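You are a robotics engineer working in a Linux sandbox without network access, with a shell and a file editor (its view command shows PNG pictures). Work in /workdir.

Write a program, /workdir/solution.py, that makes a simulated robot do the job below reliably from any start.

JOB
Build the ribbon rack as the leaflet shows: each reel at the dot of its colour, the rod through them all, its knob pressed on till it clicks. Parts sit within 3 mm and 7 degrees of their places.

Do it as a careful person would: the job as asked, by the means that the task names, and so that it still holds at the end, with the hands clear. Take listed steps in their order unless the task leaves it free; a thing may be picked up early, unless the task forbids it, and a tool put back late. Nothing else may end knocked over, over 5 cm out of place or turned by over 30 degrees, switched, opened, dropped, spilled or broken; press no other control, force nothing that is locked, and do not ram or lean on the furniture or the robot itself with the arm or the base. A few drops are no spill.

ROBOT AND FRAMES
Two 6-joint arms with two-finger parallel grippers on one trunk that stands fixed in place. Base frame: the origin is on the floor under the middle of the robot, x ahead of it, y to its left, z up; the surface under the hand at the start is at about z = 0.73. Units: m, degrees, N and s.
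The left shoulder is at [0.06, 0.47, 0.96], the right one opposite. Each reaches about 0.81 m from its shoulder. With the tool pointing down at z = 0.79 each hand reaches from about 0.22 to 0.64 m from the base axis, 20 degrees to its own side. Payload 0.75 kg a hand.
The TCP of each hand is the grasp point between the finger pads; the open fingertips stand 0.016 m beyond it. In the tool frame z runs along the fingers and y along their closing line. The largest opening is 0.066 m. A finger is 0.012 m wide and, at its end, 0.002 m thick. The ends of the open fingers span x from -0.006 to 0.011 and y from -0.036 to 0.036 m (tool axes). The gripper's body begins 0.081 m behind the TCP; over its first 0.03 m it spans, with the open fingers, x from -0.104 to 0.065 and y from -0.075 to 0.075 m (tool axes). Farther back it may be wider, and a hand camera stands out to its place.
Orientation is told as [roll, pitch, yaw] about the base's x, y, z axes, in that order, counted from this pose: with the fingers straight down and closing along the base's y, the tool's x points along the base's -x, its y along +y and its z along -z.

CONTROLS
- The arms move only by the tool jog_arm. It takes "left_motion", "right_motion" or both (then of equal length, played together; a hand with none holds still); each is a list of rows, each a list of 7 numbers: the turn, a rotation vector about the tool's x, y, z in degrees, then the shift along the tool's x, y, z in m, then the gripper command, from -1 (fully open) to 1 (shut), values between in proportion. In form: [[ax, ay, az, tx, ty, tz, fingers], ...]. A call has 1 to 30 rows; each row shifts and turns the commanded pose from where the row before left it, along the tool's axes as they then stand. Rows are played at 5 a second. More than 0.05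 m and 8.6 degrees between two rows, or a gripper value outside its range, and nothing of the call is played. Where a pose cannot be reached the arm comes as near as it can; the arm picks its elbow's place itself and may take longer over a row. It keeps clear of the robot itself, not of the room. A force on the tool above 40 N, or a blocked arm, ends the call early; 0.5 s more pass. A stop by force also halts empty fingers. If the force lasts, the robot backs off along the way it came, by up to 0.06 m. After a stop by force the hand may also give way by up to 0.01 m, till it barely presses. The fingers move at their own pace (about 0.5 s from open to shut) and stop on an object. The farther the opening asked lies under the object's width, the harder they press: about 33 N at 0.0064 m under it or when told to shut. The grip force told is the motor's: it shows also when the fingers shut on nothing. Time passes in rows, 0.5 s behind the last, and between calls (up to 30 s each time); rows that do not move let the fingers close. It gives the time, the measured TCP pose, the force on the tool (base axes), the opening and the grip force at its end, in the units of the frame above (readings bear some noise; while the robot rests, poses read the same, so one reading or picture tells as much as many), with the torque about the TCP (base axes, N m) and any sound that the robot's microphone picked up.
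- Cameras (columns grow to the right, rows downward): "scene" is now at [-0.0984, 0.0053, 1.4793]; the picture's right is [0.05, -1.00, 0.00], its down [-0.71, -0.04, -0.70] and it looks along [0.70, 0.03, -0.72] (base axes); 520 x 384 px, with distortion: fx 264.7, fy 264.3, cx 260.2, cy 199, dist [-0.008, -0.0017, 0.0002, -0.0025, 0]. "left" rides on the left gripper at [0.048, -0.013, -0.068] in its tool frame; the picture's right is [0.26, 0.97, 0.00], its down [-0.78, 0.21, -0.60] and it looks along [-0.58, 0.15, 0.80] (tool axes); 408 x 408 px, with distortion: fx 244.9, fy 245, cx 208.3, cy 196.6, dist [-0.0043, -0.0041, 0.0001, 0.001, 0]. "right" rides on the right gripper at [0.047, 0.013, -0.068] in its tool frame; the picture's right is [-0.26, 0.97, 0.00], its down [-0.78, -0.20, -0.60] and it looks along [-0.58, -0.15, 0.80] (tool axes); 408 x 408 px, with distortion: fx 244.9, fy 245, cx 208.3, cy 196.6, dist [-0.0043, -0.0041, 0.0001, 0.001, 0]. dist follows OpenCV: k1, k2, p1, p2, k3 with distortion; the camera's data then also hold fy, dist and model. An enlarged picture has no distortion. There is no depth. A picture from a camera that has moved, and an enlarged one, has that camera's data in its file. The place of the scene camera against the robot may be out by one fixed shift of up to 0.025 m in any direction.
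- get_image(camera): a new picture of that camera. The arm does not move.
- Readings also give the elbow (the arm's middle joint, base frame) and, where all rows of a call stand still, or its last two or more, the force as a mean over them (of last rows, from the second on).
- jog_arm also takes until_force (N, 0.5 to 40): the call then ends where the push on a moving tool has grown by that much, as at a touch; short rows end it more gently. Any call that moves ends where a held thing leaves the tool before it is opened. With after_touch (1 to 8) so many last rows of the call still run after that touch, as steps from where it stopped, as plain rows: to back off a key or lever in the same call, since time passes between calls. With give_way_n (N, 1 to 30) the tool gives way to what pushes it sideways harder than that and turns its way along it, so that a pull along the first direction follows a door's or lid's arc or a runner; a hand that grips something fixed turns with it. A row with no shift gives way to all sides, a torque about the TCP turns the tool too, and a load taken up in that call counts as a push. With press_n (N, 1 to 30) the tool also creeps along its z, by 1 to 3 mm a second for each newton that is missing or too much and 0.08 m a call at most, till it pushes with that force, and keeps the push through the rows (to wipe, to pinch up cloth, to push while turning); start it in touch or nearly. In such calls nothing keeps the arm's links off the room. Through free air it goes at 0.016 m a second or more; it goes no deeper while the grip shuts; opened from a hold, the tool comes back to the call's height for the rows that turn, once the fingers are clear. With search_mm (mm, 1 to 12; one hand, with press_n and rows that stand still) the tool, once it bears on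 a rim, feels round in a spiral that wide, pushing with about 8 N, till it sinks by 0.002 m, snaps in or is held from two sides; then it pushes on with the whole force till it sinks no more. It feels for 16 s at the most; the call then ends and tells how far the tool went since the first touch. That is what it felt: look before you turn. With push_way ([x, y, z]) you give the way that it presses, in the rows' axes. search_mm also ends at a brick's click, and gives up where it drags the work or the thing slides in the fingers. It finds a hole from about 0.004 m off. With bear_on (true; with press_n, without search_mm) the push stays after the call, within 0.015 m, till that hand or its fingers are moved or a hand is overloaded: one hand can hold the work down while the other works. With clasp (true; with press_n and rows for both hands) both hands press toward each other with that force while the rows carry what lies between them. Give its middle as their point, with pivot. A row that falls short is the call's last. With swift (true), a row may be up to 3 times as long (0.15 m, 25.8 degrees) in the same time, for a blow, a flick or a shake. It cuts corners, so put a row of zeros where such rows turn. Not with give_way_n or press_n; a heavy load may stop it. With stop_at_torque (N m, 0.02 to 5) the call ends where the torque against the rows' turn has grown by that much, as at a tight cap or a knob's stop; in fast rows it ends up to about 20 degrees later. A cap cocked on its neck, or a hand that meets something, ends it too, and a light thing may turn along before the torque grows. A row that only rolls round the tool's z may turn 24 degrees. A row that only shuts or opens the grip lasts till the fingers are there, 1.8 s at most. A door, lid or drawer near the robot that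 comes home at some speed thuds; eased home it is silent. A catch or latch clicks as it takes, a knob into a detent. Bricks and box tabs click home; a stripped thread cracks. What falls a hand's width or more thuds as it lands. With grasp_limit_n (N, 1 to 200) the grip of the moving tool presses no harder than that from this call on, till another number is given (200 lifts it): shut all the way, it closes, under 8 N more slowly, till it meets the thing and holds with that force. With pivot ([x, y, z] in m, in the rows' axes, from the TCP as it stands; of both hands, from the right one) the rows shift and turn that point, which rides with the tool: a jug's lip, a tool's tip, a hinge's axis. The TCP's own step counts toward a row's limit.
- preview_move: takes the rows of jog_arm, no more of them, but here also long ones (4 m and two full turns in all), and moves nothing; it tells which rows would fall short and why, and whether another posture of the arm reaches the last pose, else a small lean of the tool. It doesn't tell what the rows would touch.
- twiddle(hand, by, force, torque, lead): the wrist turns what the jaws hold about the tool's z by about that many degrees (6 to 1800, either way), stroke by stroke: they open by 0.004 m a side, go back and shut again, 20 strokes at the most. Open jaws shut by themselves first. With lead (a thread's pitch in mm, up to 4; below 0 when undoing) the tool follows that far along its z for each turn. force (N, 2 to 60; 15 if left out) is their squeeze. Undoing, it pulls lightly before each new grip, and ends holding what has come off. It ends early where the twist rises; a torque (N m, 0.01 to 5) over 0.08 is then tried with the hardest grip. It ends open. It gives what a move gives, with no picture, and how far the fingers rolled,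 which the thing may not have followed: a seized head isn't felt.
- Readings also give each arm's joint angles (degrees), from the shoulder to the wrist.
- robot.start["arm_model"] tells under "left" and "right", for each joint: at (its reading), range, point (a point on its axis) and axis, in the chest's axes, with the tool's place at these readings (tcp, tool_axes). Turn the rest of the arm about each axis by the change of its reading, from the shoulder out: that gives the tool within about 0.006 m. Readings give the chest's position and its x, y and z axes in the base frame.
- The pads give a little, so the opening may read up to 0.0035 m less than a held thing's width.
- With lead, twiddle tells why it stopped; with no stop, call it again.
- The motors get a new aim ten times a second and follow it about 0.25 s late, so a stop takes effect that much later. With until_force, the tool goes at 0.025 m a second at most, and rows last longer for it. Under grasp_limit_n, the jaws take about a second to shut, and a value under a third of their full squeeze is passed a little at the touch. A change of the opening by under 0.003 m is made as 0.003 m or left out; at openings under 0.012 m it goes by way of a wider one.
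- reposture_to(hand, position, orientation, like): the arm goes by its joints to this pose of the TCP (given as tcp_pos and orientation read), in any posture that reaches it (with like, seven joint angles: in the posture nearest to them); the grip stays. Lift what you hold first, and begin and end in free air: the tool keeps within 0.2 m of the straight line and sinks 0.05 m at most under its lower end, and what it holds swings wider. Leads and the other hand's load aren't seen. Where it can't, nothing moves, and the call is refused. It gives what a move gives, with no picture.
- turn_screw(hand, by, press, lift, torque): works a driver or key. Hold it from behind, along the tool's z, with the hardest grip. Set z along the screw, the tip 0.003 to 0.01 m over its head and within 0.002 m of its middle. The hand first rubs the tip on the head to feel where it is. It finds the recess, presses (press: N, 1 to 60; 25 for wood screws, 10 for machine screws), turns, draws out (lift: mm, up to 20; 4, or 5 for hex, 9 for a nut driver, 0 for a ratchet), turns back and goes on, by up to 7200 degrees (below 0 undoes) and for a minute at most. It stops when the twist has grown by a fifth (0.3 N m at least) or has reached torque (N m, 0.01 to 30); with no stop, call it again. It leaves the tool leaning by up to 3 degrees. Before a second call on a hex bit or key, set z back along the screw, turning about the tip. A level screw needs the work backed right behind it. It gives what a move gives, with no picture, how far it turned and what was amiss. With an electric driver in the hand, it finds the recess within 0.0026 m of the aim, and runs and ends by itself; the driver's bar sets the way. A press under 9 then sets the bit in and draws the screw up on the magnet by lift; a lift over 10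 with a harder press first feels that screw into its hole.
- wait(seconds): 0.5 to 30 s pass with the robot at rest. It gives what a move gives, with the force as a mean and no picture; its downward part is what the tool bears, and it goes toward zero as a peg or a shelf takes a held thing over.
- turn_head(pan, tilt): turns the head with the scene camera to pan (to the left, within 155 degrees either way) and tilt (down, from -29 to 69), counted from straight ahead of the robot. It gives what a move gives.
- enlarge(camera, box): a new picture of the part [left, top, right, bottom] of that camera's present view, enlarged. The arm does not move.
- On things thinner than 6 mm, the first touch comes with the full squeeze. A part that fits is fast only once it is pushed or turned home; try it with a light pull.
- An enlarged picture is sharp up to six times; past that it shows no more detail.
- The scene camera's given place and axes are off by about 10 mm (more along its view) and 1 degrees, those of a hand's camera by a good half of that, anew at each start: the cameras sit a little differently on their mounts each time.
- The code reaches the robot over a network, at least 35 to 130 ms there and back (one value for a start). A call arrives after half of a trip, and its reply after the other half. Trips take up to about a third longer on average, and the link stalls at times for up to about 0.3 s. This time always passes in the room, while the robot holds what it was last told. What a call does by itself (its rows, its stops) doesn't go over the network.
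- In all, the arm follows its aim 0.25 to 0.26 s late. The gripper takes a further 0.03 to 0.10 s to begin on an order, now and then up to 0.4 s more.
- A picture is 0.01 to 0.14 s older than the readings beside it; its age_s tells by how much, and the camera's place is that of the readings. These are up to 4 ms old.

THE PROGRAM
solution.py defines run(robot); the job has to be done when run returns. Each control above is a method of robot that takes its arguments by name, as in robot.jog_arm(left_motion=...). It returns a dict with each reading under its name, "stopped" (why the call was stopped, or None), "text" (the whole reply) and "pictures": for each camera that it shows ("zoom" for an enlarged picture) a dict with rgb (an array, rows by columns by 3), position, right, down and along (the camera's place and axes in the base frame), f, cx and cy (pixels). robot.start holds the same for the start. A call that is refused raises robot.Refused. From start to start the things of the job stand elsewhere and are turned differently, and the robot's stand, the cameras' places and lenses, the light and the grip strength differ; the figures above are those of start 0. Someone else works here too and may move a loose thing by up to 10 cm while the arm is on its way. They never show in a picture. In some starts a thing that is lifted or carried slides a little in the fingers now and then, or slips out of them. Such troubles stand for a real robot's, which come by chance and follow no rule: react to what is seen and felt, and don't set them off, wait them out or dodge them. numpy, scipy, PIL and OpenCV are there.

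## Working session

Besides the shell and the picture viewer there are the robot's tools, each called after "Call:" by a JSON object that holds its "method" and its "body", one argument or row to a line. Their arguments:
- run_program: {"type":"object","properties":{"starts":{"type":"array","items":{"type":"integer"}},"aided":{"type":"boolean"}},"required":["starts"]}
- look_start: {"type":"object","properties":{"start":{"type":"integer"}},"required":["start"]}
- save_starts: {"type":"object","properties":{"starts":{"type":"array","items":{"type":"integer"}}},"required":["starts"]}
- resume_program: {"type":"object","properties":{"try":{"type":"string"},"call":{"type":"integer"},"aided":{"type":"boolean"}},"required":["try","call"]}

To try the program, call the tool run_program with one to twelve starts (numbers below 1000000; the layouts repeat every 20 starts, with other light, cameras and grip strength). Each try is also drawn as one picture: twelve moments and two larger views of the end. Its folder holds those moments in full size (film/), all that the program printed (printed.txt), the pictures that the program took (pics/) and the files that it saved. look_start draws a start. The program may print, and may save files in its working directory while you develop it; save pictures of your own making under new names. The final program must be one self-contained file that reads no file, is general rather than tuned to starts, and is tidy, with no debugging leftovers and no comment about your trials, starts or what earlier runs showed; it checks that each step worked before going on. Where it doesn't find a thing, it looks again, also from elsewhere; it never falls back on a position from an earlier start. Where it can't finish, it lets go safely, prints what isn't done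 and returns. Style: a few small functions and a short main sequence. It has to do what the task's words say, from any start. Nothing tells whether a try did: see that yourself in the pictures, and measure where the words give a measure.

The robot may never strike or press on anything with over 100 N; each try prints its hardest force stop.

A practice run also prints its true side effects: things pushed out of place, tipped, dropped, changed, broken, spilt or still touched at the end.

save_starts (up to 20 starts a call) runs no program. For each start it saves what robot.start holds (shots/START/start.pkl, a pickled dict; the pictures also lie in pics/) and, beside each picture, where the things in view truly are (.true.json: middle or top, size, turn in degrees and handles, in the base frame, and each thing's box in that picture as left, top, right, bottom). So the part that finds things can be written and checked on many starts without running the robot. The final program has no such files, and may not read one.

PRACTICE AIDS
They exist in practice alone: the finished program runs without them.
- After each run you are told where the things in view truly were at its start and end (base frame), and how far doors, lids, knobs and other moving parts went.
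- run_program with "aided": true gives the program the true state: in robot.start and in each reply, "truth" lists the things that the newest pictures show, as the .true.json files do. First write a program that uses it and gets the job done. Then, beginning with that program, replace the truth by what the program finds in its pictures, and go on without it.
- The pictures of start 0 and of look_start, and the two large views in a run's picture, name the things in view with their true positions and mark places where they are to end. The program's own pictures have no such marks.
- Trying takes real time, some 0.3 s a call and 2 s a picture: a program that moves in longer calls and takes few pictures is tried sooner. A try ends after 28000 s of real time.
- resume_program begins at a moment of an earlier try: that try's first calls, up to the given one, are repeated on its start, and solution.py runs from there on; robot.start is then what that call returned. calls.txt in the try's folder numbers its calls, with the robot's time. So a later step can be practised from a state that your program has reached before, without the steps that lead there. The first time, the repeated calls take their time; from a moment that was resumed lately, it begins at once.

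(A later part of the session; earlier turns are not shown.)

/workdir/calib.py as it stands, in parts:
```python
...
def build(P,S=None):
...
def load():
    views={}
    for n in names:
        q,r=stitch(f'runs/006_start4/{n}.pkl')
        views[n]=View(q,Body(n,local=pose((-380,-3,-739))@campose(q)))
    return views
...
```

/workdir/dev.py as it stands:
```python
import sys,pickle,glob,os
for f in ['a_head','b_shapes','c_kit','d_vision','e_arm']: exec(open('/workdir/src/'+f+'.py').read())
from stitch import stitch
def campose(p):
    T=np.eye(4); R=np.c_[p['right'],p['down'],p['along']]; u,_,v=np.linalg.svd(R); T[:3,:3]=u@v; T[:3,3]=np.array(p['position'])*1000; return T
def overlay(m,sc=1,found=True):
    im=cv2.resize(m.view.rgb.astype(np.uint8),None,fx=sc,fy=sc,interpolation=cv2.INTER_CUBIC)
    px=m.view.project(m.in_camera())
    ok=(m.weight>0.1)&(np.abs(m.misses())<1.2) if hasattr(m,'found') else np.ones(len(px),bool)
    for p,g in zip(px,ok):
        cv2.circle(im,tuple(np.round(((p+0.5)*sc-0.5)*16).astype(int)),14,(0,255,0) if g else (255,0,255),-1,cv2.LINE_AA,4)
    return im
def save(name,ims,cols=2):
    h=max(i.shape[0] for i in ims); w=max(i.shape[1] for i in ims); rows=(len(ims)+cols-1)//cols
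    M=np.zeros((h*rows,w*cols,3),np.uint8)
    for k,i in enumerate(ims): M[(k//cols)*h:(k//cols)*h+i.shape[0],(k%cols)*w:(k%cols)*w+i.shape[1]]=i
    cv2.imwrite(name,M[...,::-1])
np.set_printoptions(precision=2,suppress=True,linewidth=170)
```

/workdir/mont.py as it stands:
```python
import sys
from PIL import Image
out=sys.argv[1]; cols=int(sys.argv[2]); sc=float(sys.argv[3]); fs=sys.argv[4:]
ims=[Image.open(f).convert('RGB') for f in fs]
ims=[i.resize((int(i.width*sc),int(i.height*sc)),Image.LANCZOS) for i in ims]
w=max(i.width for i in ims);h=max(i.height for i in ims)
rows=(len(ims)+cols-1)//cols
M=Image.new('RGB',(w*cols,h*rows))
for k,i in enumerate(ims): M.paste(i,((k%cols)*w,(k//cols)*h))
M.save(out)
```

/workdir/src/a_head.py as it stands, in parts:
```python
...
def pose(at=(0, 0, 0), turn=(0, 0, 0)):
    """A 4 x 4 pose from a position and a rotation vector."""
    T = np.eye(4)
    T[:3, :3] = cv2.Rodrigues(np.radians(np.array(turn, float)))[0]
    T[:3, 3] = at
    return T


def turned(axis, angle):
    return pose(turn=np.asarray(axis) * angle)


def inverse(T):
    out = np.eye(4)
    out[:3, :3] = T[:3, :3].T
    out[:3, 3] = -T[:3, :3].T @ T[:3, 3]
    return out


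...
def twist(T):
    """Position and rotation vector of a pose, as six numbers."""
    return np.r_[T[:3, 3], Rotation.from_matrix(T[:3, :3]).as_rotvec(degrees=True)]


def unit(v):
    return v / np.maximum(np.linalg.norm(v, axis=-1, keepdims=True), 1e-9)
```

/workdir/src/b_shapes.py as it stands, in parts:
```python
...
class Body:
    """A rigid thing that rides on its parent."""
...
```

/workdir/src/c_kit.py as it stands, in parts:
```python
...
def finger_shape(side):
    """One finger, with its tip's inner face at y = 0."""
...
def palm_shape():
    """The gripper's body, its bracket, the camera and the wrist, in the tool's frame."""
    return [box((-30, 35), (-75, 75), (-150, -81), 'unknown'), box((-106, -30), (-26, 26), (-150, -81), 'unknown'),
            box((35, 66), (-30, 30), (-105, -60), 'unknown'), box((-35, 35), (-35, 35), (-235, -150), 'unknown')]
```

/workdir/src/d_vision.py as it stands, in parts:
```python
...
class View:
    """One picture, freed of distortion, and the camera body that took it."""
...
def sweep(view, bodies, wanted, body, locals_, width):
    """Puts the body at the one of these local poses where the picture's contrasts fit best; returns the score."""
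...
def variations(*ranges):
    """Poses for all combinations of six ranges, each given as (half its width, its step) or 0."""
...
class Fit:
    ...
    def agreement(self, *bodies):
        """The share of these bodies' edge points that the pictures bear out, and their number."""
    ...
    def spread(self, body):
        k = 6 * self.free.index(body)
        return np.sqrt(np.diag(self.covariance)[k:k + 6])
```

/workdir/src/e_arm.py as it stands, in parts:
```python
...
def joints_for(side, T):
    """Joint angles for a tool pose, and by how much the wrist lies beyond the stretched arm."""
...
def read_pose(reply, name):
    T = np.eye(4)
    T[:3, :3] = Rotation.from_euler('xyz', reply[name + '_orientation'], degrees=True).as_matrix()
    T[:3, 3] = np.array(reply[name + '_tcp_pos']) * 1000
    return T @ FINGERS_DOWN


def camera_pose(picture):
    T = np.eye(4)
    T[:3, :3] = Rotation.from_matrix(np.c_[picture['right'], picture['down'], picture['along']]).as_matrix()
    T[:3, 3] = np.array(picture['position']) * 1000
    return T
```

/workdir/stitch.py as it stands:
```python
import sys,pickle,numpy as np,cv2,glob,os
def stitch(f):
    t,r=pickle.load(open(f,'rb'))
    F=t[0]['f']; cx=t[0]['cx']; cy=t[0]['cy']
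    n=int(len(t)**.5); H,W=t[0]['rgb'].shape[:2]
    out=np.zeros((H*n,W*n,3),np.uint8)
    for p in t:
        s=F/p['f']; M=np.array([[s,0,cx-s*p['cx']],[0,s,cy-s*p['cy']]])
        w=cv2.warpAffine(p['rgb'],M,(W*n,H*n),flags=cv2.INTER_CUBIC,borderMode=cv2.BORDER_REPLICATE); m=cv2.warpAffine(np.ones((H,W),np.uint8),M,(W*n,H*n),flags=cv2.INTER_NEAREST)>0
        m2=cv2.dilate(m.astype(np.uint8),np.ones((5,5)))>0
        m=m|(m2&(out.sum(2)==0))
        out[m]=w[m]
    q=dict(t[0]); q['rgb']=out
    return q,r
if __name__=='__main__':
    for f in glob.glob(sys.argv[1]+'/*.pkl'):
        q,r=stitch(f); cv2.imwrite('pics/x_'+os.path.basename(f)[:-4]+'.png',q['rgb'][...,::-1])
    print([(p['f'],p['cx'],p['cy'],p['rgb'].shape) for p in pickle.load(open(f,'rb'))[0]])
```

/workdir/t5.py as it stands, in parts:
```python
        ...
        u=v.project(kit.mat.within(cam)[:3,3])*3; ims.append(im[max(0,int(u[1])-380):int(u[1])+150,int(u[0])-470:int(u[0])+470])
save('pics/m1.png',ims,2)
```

View /workdir/start0/pics/000_scene.png

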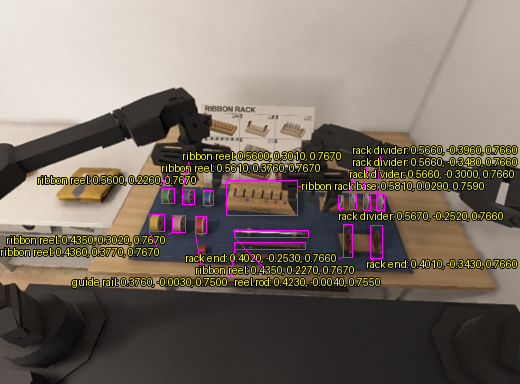

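```bash
cd /workdir && ls pics runs runs/007_start4 | head -120; python3 -c "
import json
d=json.load(open('shots/4/pics/000_scene.true.json'))
for t in d['things']: print(t)
print([k for k in d])
"; cat solution.py | tail -30
```

```text
pics:
all.png
m1.png
m2.png
o_base1.png
o_base2.png
o_base3.png
o_base4.png
o_div1.png
o_div2.png
o_end1.png
o_end2.png
o_knob1.png
o_knob2.png
o_reel1.png
o_reel2.png
o_rodhead.png
o_rodtip.png
x_base1.png
x_base2.png
x_base3.png
x_base4.png
x_div1.png
x_div2.png
x_end1.png
x_end2.png
x_f_left_0.png
x_f_left_1.png
x_f_left_2.png
x_f_left_3.png
x_f_left_4.png
x_f_right_0.png
x_f_right_1.png
x_f_right_2.png
x_f_right_3.png
x_f_right_4.png
x_knob1.png
x_knob2.png
x_o1.png
x_o2.png
x_reel1.png
x_reel2.png
x_rodhead.png
x_rodtip.png

runs:
002_start1
003_start0
004_start2
005_start2
006_start4
007_start4

runs/007_start4:
calls.txt
f_left_0.pkl
f_left_1.pkl
f_left_2.pkl
f_left_3.pkl
f_left_4.pkl
f_right_0.pkl
f_right_1.pkl
f_right_2.pkl
f_right_3.pkl
f_right_4.pkl
film
film.png
o1.pkl
o2.pkl
pics
printed.txt
solution.py
{'name': 'ribbon rack base', 'centre': [0.443, 0.025, 0.759], 'size': [0.25, 0.124, 0.04], 'yaw': -99.0, 'tilt': 0, 'foot_top_z': [0.739, 0.778], 'box': [217, 212, 282, 246]}
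{'name': 'rack end', 'centre': [0.31, -0.247, 0.766], 'size': [0.006, 0.116, 0.054], 'yaw': -90.0, 'tilt': 0, 'foot_top_z': [0.739, 0.793], 'box': [318, 241, 327, 269]}
{'name': 'rack end', 'centre': [0.31, -0.337, 0.766], 'size': [0.006, 0.116, 0.054], 'yaw': -90.0, 'tilt': 0, 'foot_top_z': [0.739, 0.793], 'box': [340, 240, 352, 268]}
{'name': 'rack divider', 'centre': [0.475, -0.198, 0.766], 'size': [0.006, 0.044, 0.054], 'yaw': -90.0, 'tilt': 0, 'foot_top_z': [0.739, 0.793], 'box': [300, 213, 304, 226]}
{'name': 'rack divider', 'centre': [0.475, -0.246, 0.766], 'size': [0.006, 0.044, 0.054], 'yaw': -90.0, 'tilt': 0, 'foot_top_z': [0.739, 0.793], 'box': [311, 213, 316, 226]}
{'name': 'rack divider', 'centre': [0.475, -0.294, 0.766], 'size': [0.006, 0.044, 0.054], 'yaw': -90.0, 'tilt': 0, 'foot_top_z': [0.739, 0.793], 'box': [322, 212, 327, 226]}
{'name': 'rack divider', 'centre': [0.475, -0.342, 0.766], 'size': [0.006, 0.044, 0.054], 'yaw': -90.0, 'tilt': 0, 'foot_top_z': [0.739, 0.793], 'box': [332, 212, 338, 226]}
{'name': 'rack divider', 'centre': [0.474, -0.39, 0.766], 'size': [0.006, 0.044, 0.054], 'yaw': -90.0, 'tilt': 0, 'foot_top_z': [0.739, 0.793], 'box': [343, 212, 349, 225]}
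{'name': 'ribbon reel', 'centre': [0.342, 0.308, 0.767], 'size': [0.056, 0.056, 0.024], 'yaw': 0.0, 'tilt': 90, 'foot_top_z': [0.738, 0.796], 'box': [170, 242, 183, 257]}
{'name': 'ribbon reel', 'centre': [0.467, 0.233, 0.767], 'size': [0.056, 0.056, 0.024], 'yaw': 0.0, 'tilt': 90, 'foot_top_z': [0.738, 0.796], 'box': [197, 217, 206, 230]}
{'name': 'ribbon reel', 'centre': [0.343, 0.383, 0.767], 'size': [0.056, 0.056, 0.024], 'yaw': 0.0, 'tilt': 90, 'foot_top_z': [0.738, 0.796], 'box': [150, 242, 163, 258]}
{'name': 'ribbon reel', 'centre': [0.467, 0.383, 0.767], 'size': [0.056, 0.056, 0.024], 'yaw': 0.0, 'tilt': 90, 'foot_top_z': [0.738, 0.796], 'box': [160, 218, 171, 231]}
{'name': 'ribbon reel', 'centre': [0.342, 0.233, 0.767], 'size': [0.056, 0.056, 0.024], 'yaw': 0.0, 'tilt': 90, 'foot_top_z': [0.738, 0.796], 'box': [191, 242, 202, 257]}
{'name': 'ribbon reel', 'centre': [0.467, 0.308, 0.767], 'size': [0.056, 0.056, 0.024], 'yaw': 0.0, 'tilt': 90, 'foot_top_z': [0.738, 0.796], 'box': [179, 217, 189, 231]}
{'name': 'reel rod', 'centre': [0.33, 0.002, 0.755], 'size': [0.022, 0.022, 0.244], 'yaw': 180.0, 'tilt': 90, 'foot_top_z': [0.741, 0.768], 'box': [225, 248, 289, 255]}
{'name': 'guide rail', 'centre': [0.283, 0.003, 0.75], 'size': [0.228, 0.012, 0.008], 'yaw': -90.0, 'tilt': 0, 'foot_top_z': [0.746, 0.754], 'box': [226, 261, 288, 267]}
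['time_s', 'things']
    print(tag,'t',r['t'],r[h+'_tcp_pos'],r[h+'_orientation'],'F',r[h+'_wrist_force'],'op',r[h+'_opening'],r['stopped'],list(r['pictures']))
def rows_to(p0,Ra,p1,Rb,g,step=0.03,astep=6):
    rv=Rot.from_matrix(Ra.T@Rb).as_rotvec()
    n=int(max(1,np.ceil(np.linalg.norm(p1-p0)/step),np.ceil(np.degrees(np.linalg.norm(rv))/astep)))
    rows=[];R=Ra
    for i in range(n):
        rows.append([*np.degrees(rv/n),*(R.T@(p1-p0)/n),g]); R=R@Rot.from_rotvec(rv/n).as_matrix()
    return [[float(x) for x in r] for r in rows]
def goto(robot,r,h,p,o,g=-1,**kw):
    rows=rows_to(np.array(r[h+'_tcp_pos']),rot(r[h+'_orientation']),np.array(p),rot(o),g)
    return robot.jog_arm(**{h+'_motion':rows},**kw)
def tiles(robot,h,name,n=2,r=None):
    out=[]
    s=408//n
    for j in range(n):
        for i in range(n):
            out.append(robot.enlarge(camera=h,box=[i*s,j*s,(i+1)*s,(j+1)*s])['pictures']['zoom'])
    pickle.dump((out,{k:v for k,v in (r or {}).items() if k!='pictures'}),open(name+'.pkl','wb'))
def run(robot):
    r=goto(robot,robot.start,'left',[0.35,0.30,1.0],[0,-80,-45]); show('l',r,'left')
    r=goto(robot,r,'right',[0.35,-0.30,1.0],[0,-80,45]); show('r',r)
    for h in ('left','right'):
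        for g in [-1,-0.5,0,0.5,1]:
            r=robot.jog_arm(**{h+'_motion':[[0,0,0,0,0,0,g]]*3}); show('g',r,h)
            tiles(robot,h,'f_%s_%d'%(h,int(g*2+2)),2,r)
    r=goto(robot,r,'left',[0.35,0.22,1.0],[0,-60,-90],g=-1); show('l',r,'left')
    r=goto(robot,r,'right',[0.35,-0.02,1.1],[0,0,0],g=0); show('r',r)
    tiles(robot,'left','o1',2,r)
    r=goto(robot,r,'right',[0.35,-0.02,1.1],[0,0,90],g=0); show('r',r)
    tiles(robot,'left','o2',2,r)
```

```bash
cd /workdir && python3 mont.py pics/m3.png 3 0.42 pics/x_base1.png pics/x_base2.png pics/x_div1.png pics/x_end1.png pics/x_reel1.png pics/x_knob1.png pics/x_o1.png pics/x_o2.png pics/x_rodhead.png; python3 -c "
from PIL import Image; print(Image.open('/workdir/pics/m3.png').size)"; cat runs/006_start4/calls.txt | head -30
```

```text
(1026, 1026)
1 2.4 s jog_arm
2 4.2 s jog_arm
3 5.1 s jog_arm
4 5.2 s enlarge
5 5.3 s enlarge
6 5.5 s enlarge
7 5.8 s enlarge
8 6.6 s jog_arm
9 8.3 s jog_arm
10 9.3 s jog_arm
11 9.4 s enlarge
12 9.6 s enlarge
13 9.7 s enlarge
14 9.8 s enlarge
15 10.9 s jog_arm
16 14.3 s jog_arm
17 15.6 s jog_arm
18 15.7 s enlarge
19 15.8 s enlarge
20 16.0 s enlarge
21 16.1 s enlarge
22 17.2 s jog_arm
23 20.8 s jog_arm
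24 22.1 s jog_arm
25 22.3 s enlarge
26 22.4 s enlarge
27 22.6 s enlarge
28 22.7 s enlarge
29 23.8 s jog_arm
30 26.3 s jog_arm
```

View /workdir/pics/m3.png

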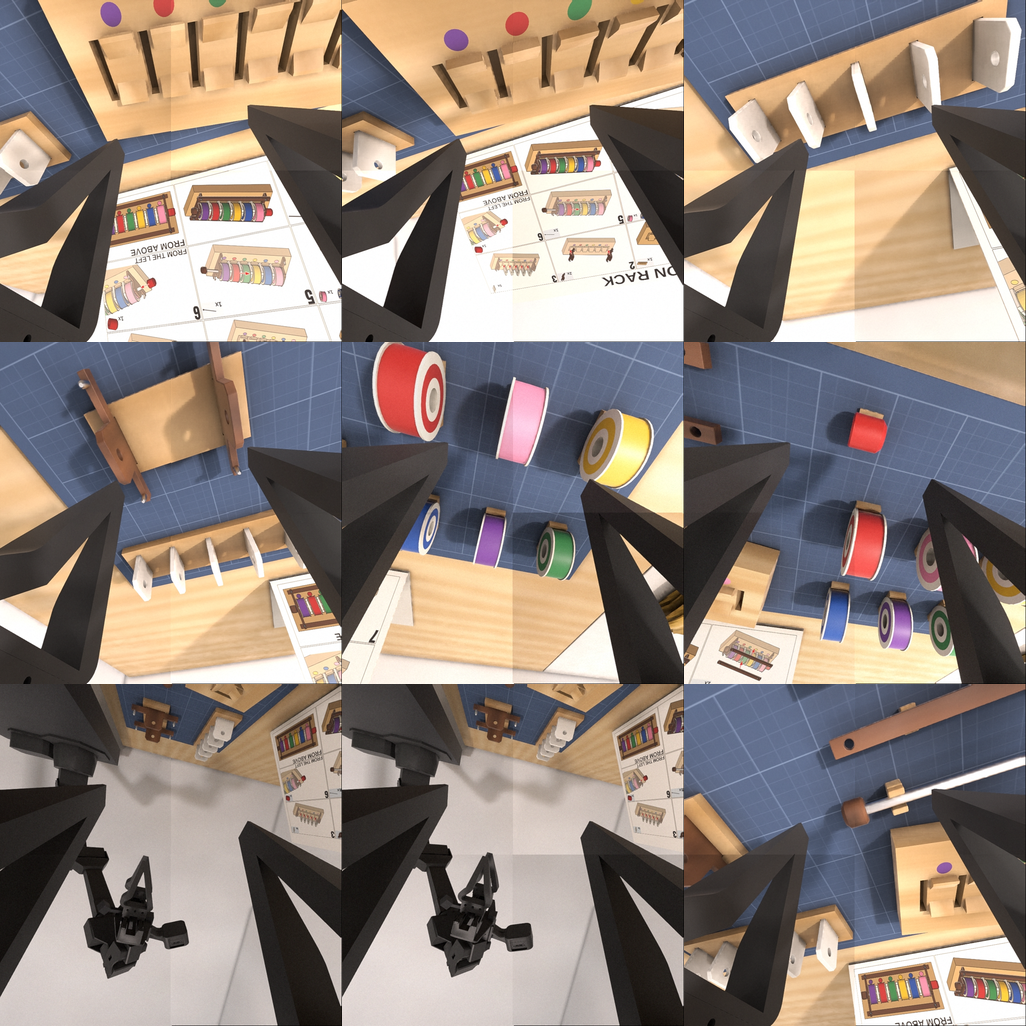

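```bash
cd /workdir && mkdir -p exp && cat > build.sh <<'E'
#!/bin/sh
# usage: build.sh [tail file]  (default: src/z_main.py)
cd /workdir; cat src/[a-y]_*.py ${1:-src/z_main.py} > solution.py; python3 -m py_compile solution.py
E
chmod +x build.sh
cat > exp/e1.py <<'E'
import pickle
def tool(at,yaw=0,pitch=0,roll=0):
    return pose(at)@turned(Z,yaw)@turned(Y,-pitch)@turned(X,roll)@FINGERS_DOWN
def run(robot):
    log=[]; aim={h:read_pose(robot.start,h) for h in ('left','right')}
    def go(h,T,tag,pic=False,g=-1):
        d=twist(inverse(aim[h])@T); n=int(max(1,np.ceil(np.linalg.norm(d[:3])/30),np.ceil(np.linalg.norm(d[3:])/6)))
        P=[aim[h]@pose(d[:3]*k/n,d[3:]*k/n) for k in range(n+1)]
        rows=[[*map(float,np.r_[t[3:],t[:3]/1000]),g] for t in (twist(inverse(a)@b) for a,b in zip(P,P[1:]))]
        r=robot.jog_arm(**{h+'_motion':rows}); aim[h]=T
        if r['stopped'] or 'short' in r['text']: print(tag,r['text'][:600])
        p=robot.get_image(camera=h) if pic else None
        log.append((tag,h,T,r,p)); return r
    print(robot.preview_move(right_motion=[[0,0,0,0,0,0.0,-1]])['text'])
    print(robot.preview_move(right_motion=[[0,0,0,-0.6,0,0.0,-1]])['text'])
    r=go('left',tool((330,300,950),-10,20),'park'); print(r['text'])
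    T0=tool((430,-60,830),0,35)
    go('right',T0,'near',True)
    for ax in range(3):
        for s,n in ((1,10),(-1,20),(1,10)):
            for k in range(n): go('right',pose(np.eye(3)[ax]*s*1.5)@aim['right'],'step%d'%ax,k%2==1)
    rng=np.random.default_rng(1)
    for h,side in (('right',-1),('left',1)):
        if h=='left': go('right',tool((330,-300,950),10,20),'park')
        k=0
        while k<30:
            T=tool((rng.uniform(280,500),side*rng.uniform(0,400),rng.uniform(835,880)),rng.uniform(-30,30),rng.uniform(0,50),rng.uniform(-10,10))
            q,span=joints_for(side,T)
            if span>590 or q[4]<20: continue
            k+=1; go(h,T,'rand',True)
    pickle.dump((robot.start,log),open('log.pkl','wb'))
E
./build.sh exp/e1.py
```

```text
(no output)
```

Call:
{"method": "run_program", "body": {
  "starts": [4]
}}

```text
start 4: the program ran to its end; ended at 260 s after 306 calls; force stops 0; side effects: none; picture: runs/008_start4/film.png
truly, at the start (base frame, m): ribbon rack base middle [0.443, 0.025, 0.759], turned -99.0 degrees; rack end middle [0.31, -0.247, 0.766], turned -90.0 degrees; rack end middle [0.31, -0.337, 0.766], turned -90.0 degrees; rack divider middle [0.475, -0.198, 0.766], turned -90.0 degrees; rack divider middle [0.475, -0.246, 0.766], turned -90.0 degrees; rack divider middle [0.475, -0.294, 0.766], turned -90.0 degrees; rack divider middle [0.475, -0.342, 0.766], turned -90.0 degrees; rack divider middle [0.474, -0.39, 0.766], turned -90.0 degrees; ribbon reel middle [0.342, 0.308, 0.767], turned 0.0 degrees; ribbon reel middle [0.467, 0.233, 0.767], turned 0.0 degrees; ribbon reel middle [0.343, 0.383, 0.767], turned 0.0 degrees; ribbon reel middle [0.467, 0.383, 0.767], turned 0.0 degrees; ribbon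 reel middle [0.342, 0.233, 0.767], turned 0.0 degrees; ribbon reel middle [0.467, 0.308, 0.767], turned 0.0 degrees; reel rod middle [0.33, 0.002, 0.755], turned 180.0 degrees; guide rail middle [0.283, 0.003, 0.75], turned -90.0 degrees
truly, at the end (base frame, m): ribbon rack base middle [0.443, 0.025, 0.759], turned -99.0 degrees; rack end middle [0.31, -0.247, 0.766], turned -90.0 degrees; rack end middle [0.31, -0.337, 0.766], turned -90.0 degrees; rack divider middle [0.475, -0.198, 0.766], turned -90.0 degrees; rack divider middle [0.475, -0.246, 0.766], turned -90.0 degrees; rack divider middle [0.475, -0.294, 0.766], turned -90.0 degrees; rack divider middle [0.475, -0.342, 0.766], turned -90.0 degrees; rack divider middle [0.474, -0.39, 0.766], turned -90.0 degrees; ribbon reel middle [0.342, 0.308, 0.767], turned 0.0 degrees; ribbon reel middle [0.467, 0.233, 0.767], turned 0.0 degrees; ribbon reel middle [0.343, 0.383, 0.767], turned 0.0 degrees; ribbon reel middle [0.467, 0.383, 0.767], turned 0.0 degrees; ribbon reel middle [0.342, 0.233, 0.767], turned 0.0 degrees; ribbon reel middle [0.467, 0.308, 0.767], turned 0.0 degrees; reel rod middle [0.33, 0.002, 0.755], turned 180.0 degrees; guide rail middle [0.283, 0.003, 0.75], turned -90.0 degrees
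every row is in reach
right hand would fall short: row 1 (row 1: the arm is stretched; short by 0.462 m and 0.0 degrees; no clear posture reaches the last pose from here)
t: 2.3
left_tcp_pos: [0.329, 0.2972, 0.95]
left_orientation: [-0.2, -19.6, -9.8]
left_wrist_force: [0.7, -1.9, 0.0]
left_ft_torque: [-0.01, 0.02, 0.04]
left_opening: 0.0659
left_finger_force: 0.1
left_joint angles: [38.3, -13.6, 0.0, 128.7, -12.2, 48.1, 35.3]
left_elbow: [0.05, 0.4781, 1.2661]
right_tcp_pos: [0.3379, -0.1004, 0.9869]
right_orientation: [-1.0, 0.6, 0.4]
right_wrist_force: [-0.4, -0.6, -0.4]
right_ft_torque: [0.04, 0.02, 0.04]
right_opening: 0.0659
right_finger_force: 0.1
right_joint angles: [53.2, 22.1, 0.0, 73.5, -0.2, 85.6, 52.7]
right_elbow: [0.1609, -0.3359, 1.216]
left joints allow a turn about the tool's z of: [210.0, -140.0]
chest position: [-0.0001, 0.0001, 0.96]
chest axes: [[1.0, 0.0, 0.0], [0.0, 1.0, 0.0], [0.0, 0.0, 1.0]]
head pan, tilt: [-2.3, 44.4]
```

```bash
cd /workdir && cat > t6.py <<'E'
from dev import *
start,log=pickle.load(open('runs/008_start4/log.pkl','rb'))
out=[]
cam=Body('scene',local=camera_pose(start['pictures']['scene'])); kit=Kit(); v=View(start['pictures']['scene'],cam); B=[kit.table]+kit.things
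kit.mat.local=pose((420,0,MAT_HEIGHT))
sweep(v,[kit.table,kit.mat],[kit.mat],kit.mat,kit.mat.local@variations((140,10),(200,10),0,0,0,(8,4)),4)
Fit([v],B,{kit.mat:[20,20,0,0,0,3],cam:[3,3,10,1,1,1]},[kit.mat],(7,4,3))
sweep(v,B,[kit.base],kit.base,kit.base.local@variations((90,6),(140,7),0,0,0,(32,4)),2.5)
Fit([v],B,{kit.mat:[20,20,0,0,0,3],cam:[3,3,10,1,1,1],kit.base:[10,10,0,0,0,5]},kit.things,(4,3))
print(twist(kit.mat.local)); kit.mat.local=pose((380.4,2.7,739),(0,0,0.1))
def mount(side):
    r=unit(np.array([0.256*side,0.967,0])); a=unit(np.array([-0.577,0.153*side,0.802])); a=unit(a-r*(a@r))
    T=np.eye(4); T[:3,:3]=np.c_[r,np.cross(a,r),a]; T[:3,3]=(47.6,-12.7*side,-67.6); return T
H={}
for h,side in (('left',1),('right',-1)):
    hand=Body('h',palm_shape()); F=[Body('f',finger_shape(s),hand,pose((0,s*33,0))) for s in (-1,1)]
    back=Body('back',[box((-900,900),(-900,900),(300,310),'white',500),box((-310,-300),(-900,900),(-900,900),'white',500)],hand)
    c=Body('c',parent=hand); v=View(start['pictures'][h],c); best=None
    for d in [(0,0,0),(-4,0,0),(4,0,0),(0,-4,0),(0,4,0),(0,0,5),(0,0,-5)]:
        c.local=pose(d)@mount(side)
        f=Fit([v],F+[back],{c:[5,5,5,0.5,0.5,0.5]},F,(20,12,7,4,3)); a=f.agreement()[0]
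        if best is None or a>best[0]: best=a,c.local
    c.local=best[1]; print(h,best[0],twist(inverse(mount(side))@c.local)); H[h]=hand,c,F,side
err={'left':np.eye(4),'right':np.eye(4)}
import time
for tag,h,T,r,p in log:
    hand,c,F,side=H[h]; R=read_pose(r,h); tr=None
    if p:
        t=time.time()
        v=View(p['pictures'][h],c); BB=B+F; best=None
        for E in (err[h],np.eye(4)):
            hand.local=R@E
            if not tag.startswith('step'):
                sweep(v,BB,kit.things,c,c.local@variations(0,0,0,(7,1),(7,1),(4,2)),5) if 0 else None
                keep=c.local.copy(); sweep(v,BB,kit.things,hand,hand.local@c.local@variations(0,0,0,(8,1),(8,1),(4,2))@inverse(c.local),5)
            f=Fit([v],BB,{hand:[10,10,10,4,4,4]},kit.things); a=f.agreement()
            if best is None or a[0]>best[0][0]: best=a,hand.local,f.spread(hand)
            if a[0]>0.75: break
        tr=best[1]; 
        if best[0][0]>0.6: err[h]=inverse(R)@tr
        if not tag.startswith('step'): print(tag,h,np.array(best[0]),twist(inverse(R)@tr),best[2],'%.1f'%(time.time()-t))
    out.append((tag,h,T,R,tr,best[0][0] if p else 0,np.array(r[h+'_joint angles']),r[h+'_wrist_force']))
pickle.dump(out,open('e1.pkl','wb'))
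E
python3 t6.py
```

```text
[401.77  -8.24 739.    -0.     0.    -0.48]
left 0.9401197604790419 [-0.66  3.37  1.35 -0.23  0.04 -0.22]
right 0.901840490797546 [-4.61  4.51 -6.86  0.2   0.19  0.43]
near right [  0.97 402.  ] [ 0.52 -3.94  1.92  0.16  0.11  3.1 ] [0.17 0.09 0.14 0.06 0.09 0.05] 0.1
rand right [  0.94 432.  ] [-0.3  -1.61  0.33 -1.07  0.37  3.45] [0.2  0.22 0.17 0.11 0.11 0.05] 0.1
rand right [  0.98 349.  ] [-0.4  -2.41  1.51  0.36  0.29  3.23] [0.25 0.18 0.22 0.08 0.12 0.05] 0.1
rand right [  0.93 669.  ] [-0.04 -1.36 -0.13 -0.4   0.91  3.32] [0.13 0.17 0.14 0.08 0.06 0.04] 0.2
rand right [  0.97 619.  ] [-1.47 -3.46  1.15  0.46  0.31  3.27] [0.17 0.22 0.13 0.07 0.07 0.03] 0.2
rand right [  0.99 465.  ] [-0.59  0.66 -0.53 -0.58  0.8   3.28] [0.27 0.15 0.14 0.09 0.13 0.05] 0.1
rand right [  0.96 470.  ] [ 0.91 -3.88  0.76 -0.    0.26  3.29] [0.17 0.13 0.13 0.05 0.08 0.04] 0.1
rand right [  0.94 720.  ] [-2.32 -3.96  1.96  0.63  0.07  3.31] [0.13 0.14 0.13 0.05 0.06 0.03] 0.1
rand right [  0.99 553.  ] [ 0.87 -2.73  1.   -0.02  0.41  3.35] [0.24 0.18 0.15 0.07 0.09 0.04] 0.1
rand right [  0.89 747.  ] [ 0.14 -1.03 -0.4  -0.79  0.5   3.34] [0.15 0.15 0.11 0.06 0.06 0.03] 0.1
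rand right [  0.97 470.  ] [ 0.31 -5.66  1.67  0.48  0.19  3.37] [0.23 0.19 0.16 0.05 0.09 0.04] 0.2
rand right [  0.96 364.  ] [ 0.96 -4.6   1.72  0.38  0.6   3.34] [0.2  0.21 0.16 0.07 0.09 0.04] 0.1
rand right [  0.94 772.  ] [ 1.07 -1.63 -0.56 -0.74  0.6   3.31] [0.15 0.15 0.13 0.05 0.06 0.03] 0.2
rand right [  0.99 318.  ] [-0.85 -2.38  1.52  0.48  0.23  3.46] [0.22 0.18 0.2  0.1  0.11 0.05] 0.1
rand right [  1. 215.] [-1.35 -3.04  1.67  0.27  0.1   3.24] [0.25 0.2  0.31 0.14 0.13 0.1 ] 0.1
rand right [  0.96 586.  ] [ 0.54 -2.09  0.38  0.31  0.85  2.84] [0.15 0.13 0.14 0.06 0.07 0.04] 0.1
rand right [  0.95 637.  ] [-0.71 -5.46  1.07  0.43  0.03  3.32] [0.14 0.11 0.15 0.04 0.06 0.04] 0.2
rand right [  1. 424.] [ 0.05 -1.91  1.33  0.05  0.55  3.39] [0.25 0.16 0.16 0.09 0.11 0.04] 0.1
rand right [  1. 338.] [ 0.35 -0.69 -0.02 -0.05  0.97  3.02] [0.18 0.18 0.21 0.1  0.12 0.04] 0.1
rand right [  0.96 435.  ] [ 0.7  -4.44  1.57  0.2   0.37  3.01] [0.18 0.1  0.15 0.06 0.09 0.05] 0.1
rand right [  0.98 501.  ] [-0.3  -1.98  1.18  0.05  0.63  3.34] [0.24 0.25 0.14 0.1  0.11 0.05] 0.1
rand right [  0.94 709.  ] [-0.25 -3.09  0.16  0.19  0.66  3.18] [0.12 0.19 0.16 0.07 0.06 0.03] 0.2
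rand right [  0.99 363.  ] [-1.2  -1.56  0.61 -0.72  0.24  3.54] [0.22 0.2  0.2  0.1  0.1  0.04] 0.1
rand right [  0.99 525.  ] [ 0.53 -1.28  0.9  -0.14  0.69  3.25] [0.19 0.14 0.11 0.06 0.1  0.03] 0.1
rand right [  0.97 458.  ] [ 0.08 -3.57  0.98  0.09  0.4   3.42] [0.23 0.21 0.15 0.08 0.11 0.04] 0.1
rand right [  0.99 397.  ] [ 0.06 -0.08 -0.87 -0.96  0.6   3.  ] [0.21 0.18 0.12 0.1  0.12 0.04] 0.1
rand right [  0.95 642.  ] [ 0.56 -3.61 -0.4  -0.26  0.51  3.45] [0.15 0.19 0.14 0.07 0.07 0.04] 0.2
rand right [  0.98 588.  ] [-1.87 -1.48  0.24  0.05  0.58  3.53] [0.2  0.17 0.12 0.07 0.1  0.04] 0.1
rand right [  0.97 373.  ] [-2.16 -3.58  1.75  0.35  0.38  3.55] [0.33 0.36 0.34 0.13 0.13 0.06] 0.1
rand right [  0.97 471.  ] [-1.91 -4.26  2.9   0.57 -0.18  3.39] [0.09 0.16 0.16 0.07 0.05 0.03] 0.1
rand right [  0.99 530.  ] [ 1.09 -0.38 -0.53 -0.8   0.53  3.  ] [0.18 0.17 0.11 0.08 0.09 0.05] 0.1
rand left [ 0.99 82.  ] [ 3.14  8.8   2.01 -1.02  0.54  0.67] [2.16 0.91 2.98 0.72 0.95 0.16] 0.1
rand left [  0.94 353.  ] [ 4.44  5.91 -0.03 -0.14  1.04 -0.15] [0.1  0.08 0.09 0.05 0.06 0.04] 0.2
rand left [  0.95 443.  ] [ 1.1   9.85  3.8  -1.96  1.07  0.77] [0.22 0.26 0.16 0.07 0.1  0.03] 0.2
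rand left [  0.98 263.  ] [ 4.52  7.14  0.61 -1.13  1.    0.17] [0.23 0.18 0.18 0.08 0.1  0.06] 0.1
rand left [  0.91 684.  ] [ 0.81  3.54  2.1  -0.52  1.94  1.  ] [0.14 0.21 0.14 0.07 0.06 0.03] 0.2
rand left [  0.93 477.  ] [ 0.99  6.97  0.52 -0.64  0.91  0.08] [0.11 0.14 0.14 0.06 0.06 0.04] 0.2
rand left [  0.94 567.  ] [ 0.69  6.2   4.39 -1.51  1.62  0.89] [0.13 0.21 0.17 0.08 0.07 0.03] 0.2
rand left [ 0.93 86.  ] [-0.43 10.69 -0.6  -1.72  0.15  0.56] [0.26 0.78 1.19 0.22 0.13 0.16] 0.1
rand left [  0.94 539.  ] [ 1.41  5.96  1.2  -0.68  1.26  0.09] [0.12 0.19 0.15 0.08 0.07 0.03] 0.2
rand left [  0.94 461.  ] [-0.58  8.43  3.87 -1.5   0.74  0.67] [0.2  0.25 0.14 0.08 0.1  0.04] 0.2
rand left [  0.97 457.  ] [ 4.26  2.32 -0.46  1.32  0.71  0.27] [0.12 0.1  0.1  0.06 0.06 0.04] 0.2
rand left [  0.93 439.  ] [-1.14  6.93  1.27 -1.06  0.63  0.31] [0.14 0.21 0.13 0.08 0.07 0.03] 0.2
rand left [  0.98 260.  ] [-0.66  6.51  5.95 -1.34  1.    1.37] [0.14 0.15 0.3  0.11 0.12 0.06] 0.1
rand left [  0.93 437.  ] [-0.67  8.36  1.91 -1.5   0.69  0.46] [0.14 0.2  0.13 0.08 0.07 0.03] 0.2
rand left [  0.98 291.  ] [ 3.2   3.95 -2.    0.82  0.04 -0.07] [0.17 0.14 0.15 0.08 0.09 0.06] 0.1
rand left [  0.89 234.  ] [ 1.41 10.31  3.58 -1.92  0.99  0.69] [0.26 0.18 0.25 0.12 0.14 0.06] 0.1
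rand left [  0.96 383.  ] [6.38 1.93 0.71 1.45 0.85 0.38] [0.14 0.19 0.13 0.09 0.08 0.04] 0.1
rand left [  0.97 369.  ] [ 3.72  2.19 -0.8   1.3   0.69  0.09] [0.19 0.18 0.15 0.08 0.1  0.05] 0.1
rand left [  0.94 435.  ] [ 3.03  7.1   1.39 -0.78  1.11  0.28] [0.16 0.12 0.15 0.05 0.07 0.04] 0.2
rand left [  0.99 302.  ] [ 3.96  3.95 -0.68  0.84  0.76  0.37] [0.37 0.28 0.19 0.13 0.16 0.05] 0.1
rand left [  0.93 347.  ] [ 0.12  7.3   4.7  -1.68  1.02  1.07] [0.17 0.17 0.19 0.09 0.09 0.05] 0.1
rand left [  0.83 552.  ] [ 0.12 13.    2.83 -2.1  -0.01  0.87] [0.14 0.25 0.19 0.07 0.07 0.05] 0.2
rand left [  0.93 700.  ] [ 1.76  4.21 -0.54  1.31  1.17  0.73] [0.14 0.21 0.13 0.07 0.06 0.04] 0.2
rand left [  0.92 490.  ] [5.26 5.55 1.04 0.23 1.33 0.39] [0.19 0.13 0.13 0.05 0.08 0.03] 0.2
rand left [  0.96 515.  ] [-0.03  4.17  1.5  -0.2   1.64  1.38] [0.22 0.2  0.15 0.09 0.1  0.05] 0.2
rand left [  0.96 471.  ] [ 1.35  8.68  3.08 -1.08  1.14  0.66] [0.15 0.24 0.19 0.09 0.08 0.04] 0.2
rand left [  0.93 308.  ] [ 1.06  8.35  0.97 -1.43  0.65  0.13] [0.15 0.13 0.13 0.07 0.08 0.04] 0.1
rand left [  0.94 410.  ] [ 0.64  7.57  1.01 -1.04  0.72  0.29] [0.16 0.18 0.14 0.07 0.07 0.04] 0.2
rand left [  0.98 209.  ] [ 1.49  6.79  7.66 -1.46  1.11  1.57] [0.25 0.37 1.34 0.26 0.14 0.07] 0.1
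rand left [  0.93 467.  ] [ 2.06  7.28  1.97 -0.93  1.47  0.53] [0.14 0.18 0.14 0.07 0.07 0.03] 0.2
```

```bash
cd /workdir && cat > t7.py <<'E'
from dev import *
import matplotlib; matplotlib.use('Agg'); import matplotlib.pyplot as plt
out=pickle.load(open('e1.pkl','rb'))
fig,ax=plt.subplots(6,3,figsize=(18,13))
st=[o for o in out if o[0].startswith('step') or o[0]=='near']
for j in range(6):
    qc=np.array([joints_for(-1,o[2])[0][j] for o in st]); qr=np.array([joints_for(-1,o[3])[0][j] for o in st]); qq=np.array([o[6][[0,1,3,4,5,6]][j] for o in st])
    qt=np.array([joints_for(-1,o[4])[0][j] if o[4] is not None else np.nan for o in st])
    ax[j,0].plot(qc,'k-'); ax[j,0].plot(qr,'b.-'); ax[j,0].plot(qq,'c.'); ax[j,0].plot(qt-np.nanmean(qt-qr),'r.')
    for k,(h,side) in enumerate((('right',-1),('left',1))):
        rr=[o for o in out if o[0]=='rand' and o[1]==h]
        qc=np.array([joints_for(side,o[2])[0][j] for o in rr]); qr=np.array([joints_for(side,o[3])[0][j] for o in rr]); qt=np.array([joints_for(side,o[4])[0][j] for o in rr])
        d=np.r_[0,np.diff(qc)]
        ax[j,1].plot(d,qc-qr,'.',color='rb'[k]); ax[j,2].plot(d,qt-qr-np.median(qt-qr),'.',color='rb'[k])
plt.tight_layout(); plt.savefig('pics/m1.png',dpi=75)
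E
python3 t7.py
```

```text
Traceback (most recent call last):
  File "/workdir/t7.py", line 2, in <module>
    import matplotlib; matplotlib.use('Agg'); import matplotlib.pyplot as plt
    ^^^^^^^^^^^^^^^^^
ModuleNotFoundError: No module named 'matplotlib'
```

View /workdir/pics/m1.png

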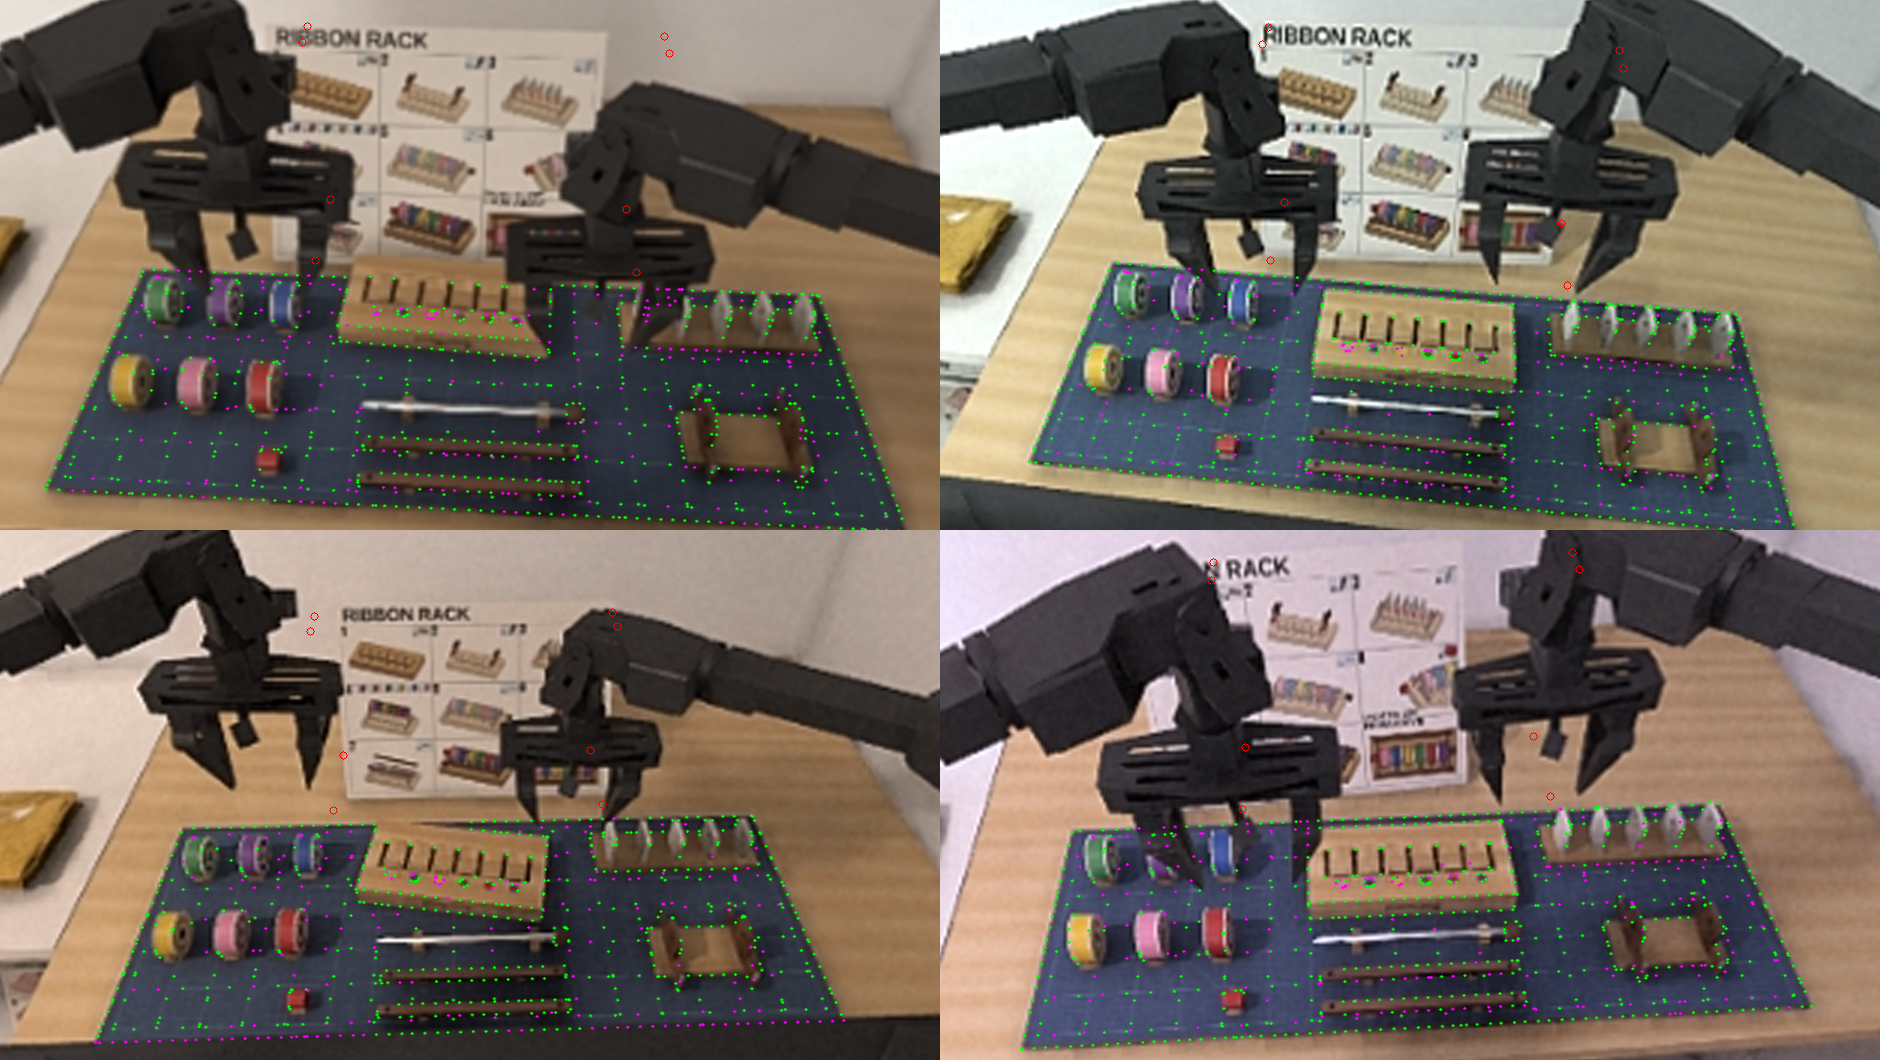

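```bash
cd /workdir && cat >> dev.py <<'E'
def plot(series,w=520,h=170,title=''):
    """series: list of (x,y,colour,line)"""
    im=np.full((h,w,3),255,np.uint8)
    xs=np.concatenate([np.asarray(s[0],float) for s in series]); ys=np.concatenate([np.asarray(s[1],float) for s in series])
    x0,x1,y0,y1=np.nanmin(xs),np.nanmax(xs),np.nanmin(ys),np.nanmax(ys)
    P=lambda x,y:(int(45+(x-x0)/(x1-x0+1e-9)*(w-55)),int(h-18-(y-y0)/(y1-y0+1e-9)*(h-28)))
    if y0<0<y1: cv2.line(im,P(x0,0),P(x1,0),(200,200,200))
    if x0<0<x1: cv2.line(im,P(0,y0),P(0,y1),(200,200,200))
    for x,y,c,l in series:
        p=[P(a,b) for a,b in zip(x,y) if np.isfinite(b)]
        if l: cv2.polylines(im,[np.array(p)],False,c,1,cv2.LINE_AA)
        else:
            for q in p: cv2.circle(im,q,2,c,-1)
    for t,q in (('%.2f'%y1,(0,12)),('%.2f'%y0,(0,h-18)),('%.1f'%x0,(45,h-3)),('%.1f'%x1,(w-45,h-3)),(title,(w//2,12))): cv2.putText(im,t,q,0,0.38,(0,0,0))
    cv2.rectangle(im,(0,0),(w-1,h-1),(180,180,180)); return im
E
cat > t7.py <<'E'
from dev import *
out=pickle.load(open('e1.pkl','rb'))
st=[o for o in out if o[0].startswith('step') or o[0]=='near']; ims=[]
for j in range(6):
    qc=np.array([joints_for(-1,o[2])[0][j] for o in st]); qr=np.array([joints_for(-1,o[3])[0][j] for o in st]); qq=np.array([o[6][[0,1,3,4,5,6]][j] for o in st])
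    qt=np.array([joints_for(-1,o[4])[0][j] if o[4] is not None else np.nan for o in st]); n=np.arange(len(st))
    ims.append(plot([(n,qc,(0,0,0),1),(n,qr,(0,0,255),1),(n,qq,(0,200,200),0),(n,qt-np.nanmean(qt-qr),(255,0,0),0)],title='q%d'%j))
    A=[];B=[]
    for k,(h,side) in enumerate((('right',-1),('left',1))):
        rr=[o for o in out if o[0]=='rand' and o[1]==h]
        qc=np.array([joints_for(side,o[2])[0][j] for o in rr]); qr=np.array([joints_for(side,o[3])[0][j] for o in rr]); qt=np.array([joints_for(side,o[4])[0][j] for o in rr])
        d=np.r_[0,np.diff(qc)]; c=((255,0,0),(0,0,255))[k]
        A.append((d,qc-qr,c,0)); B.append((d,qt-qr-np.median(qt-qr),c,0))
    ims+=[plot(A,title='cmd-read vs step'),plot(B,title='true-read vs step')]
save('pics/m1.png',ims,3)
E
python3 t7.py
```

```text
(no output)
```

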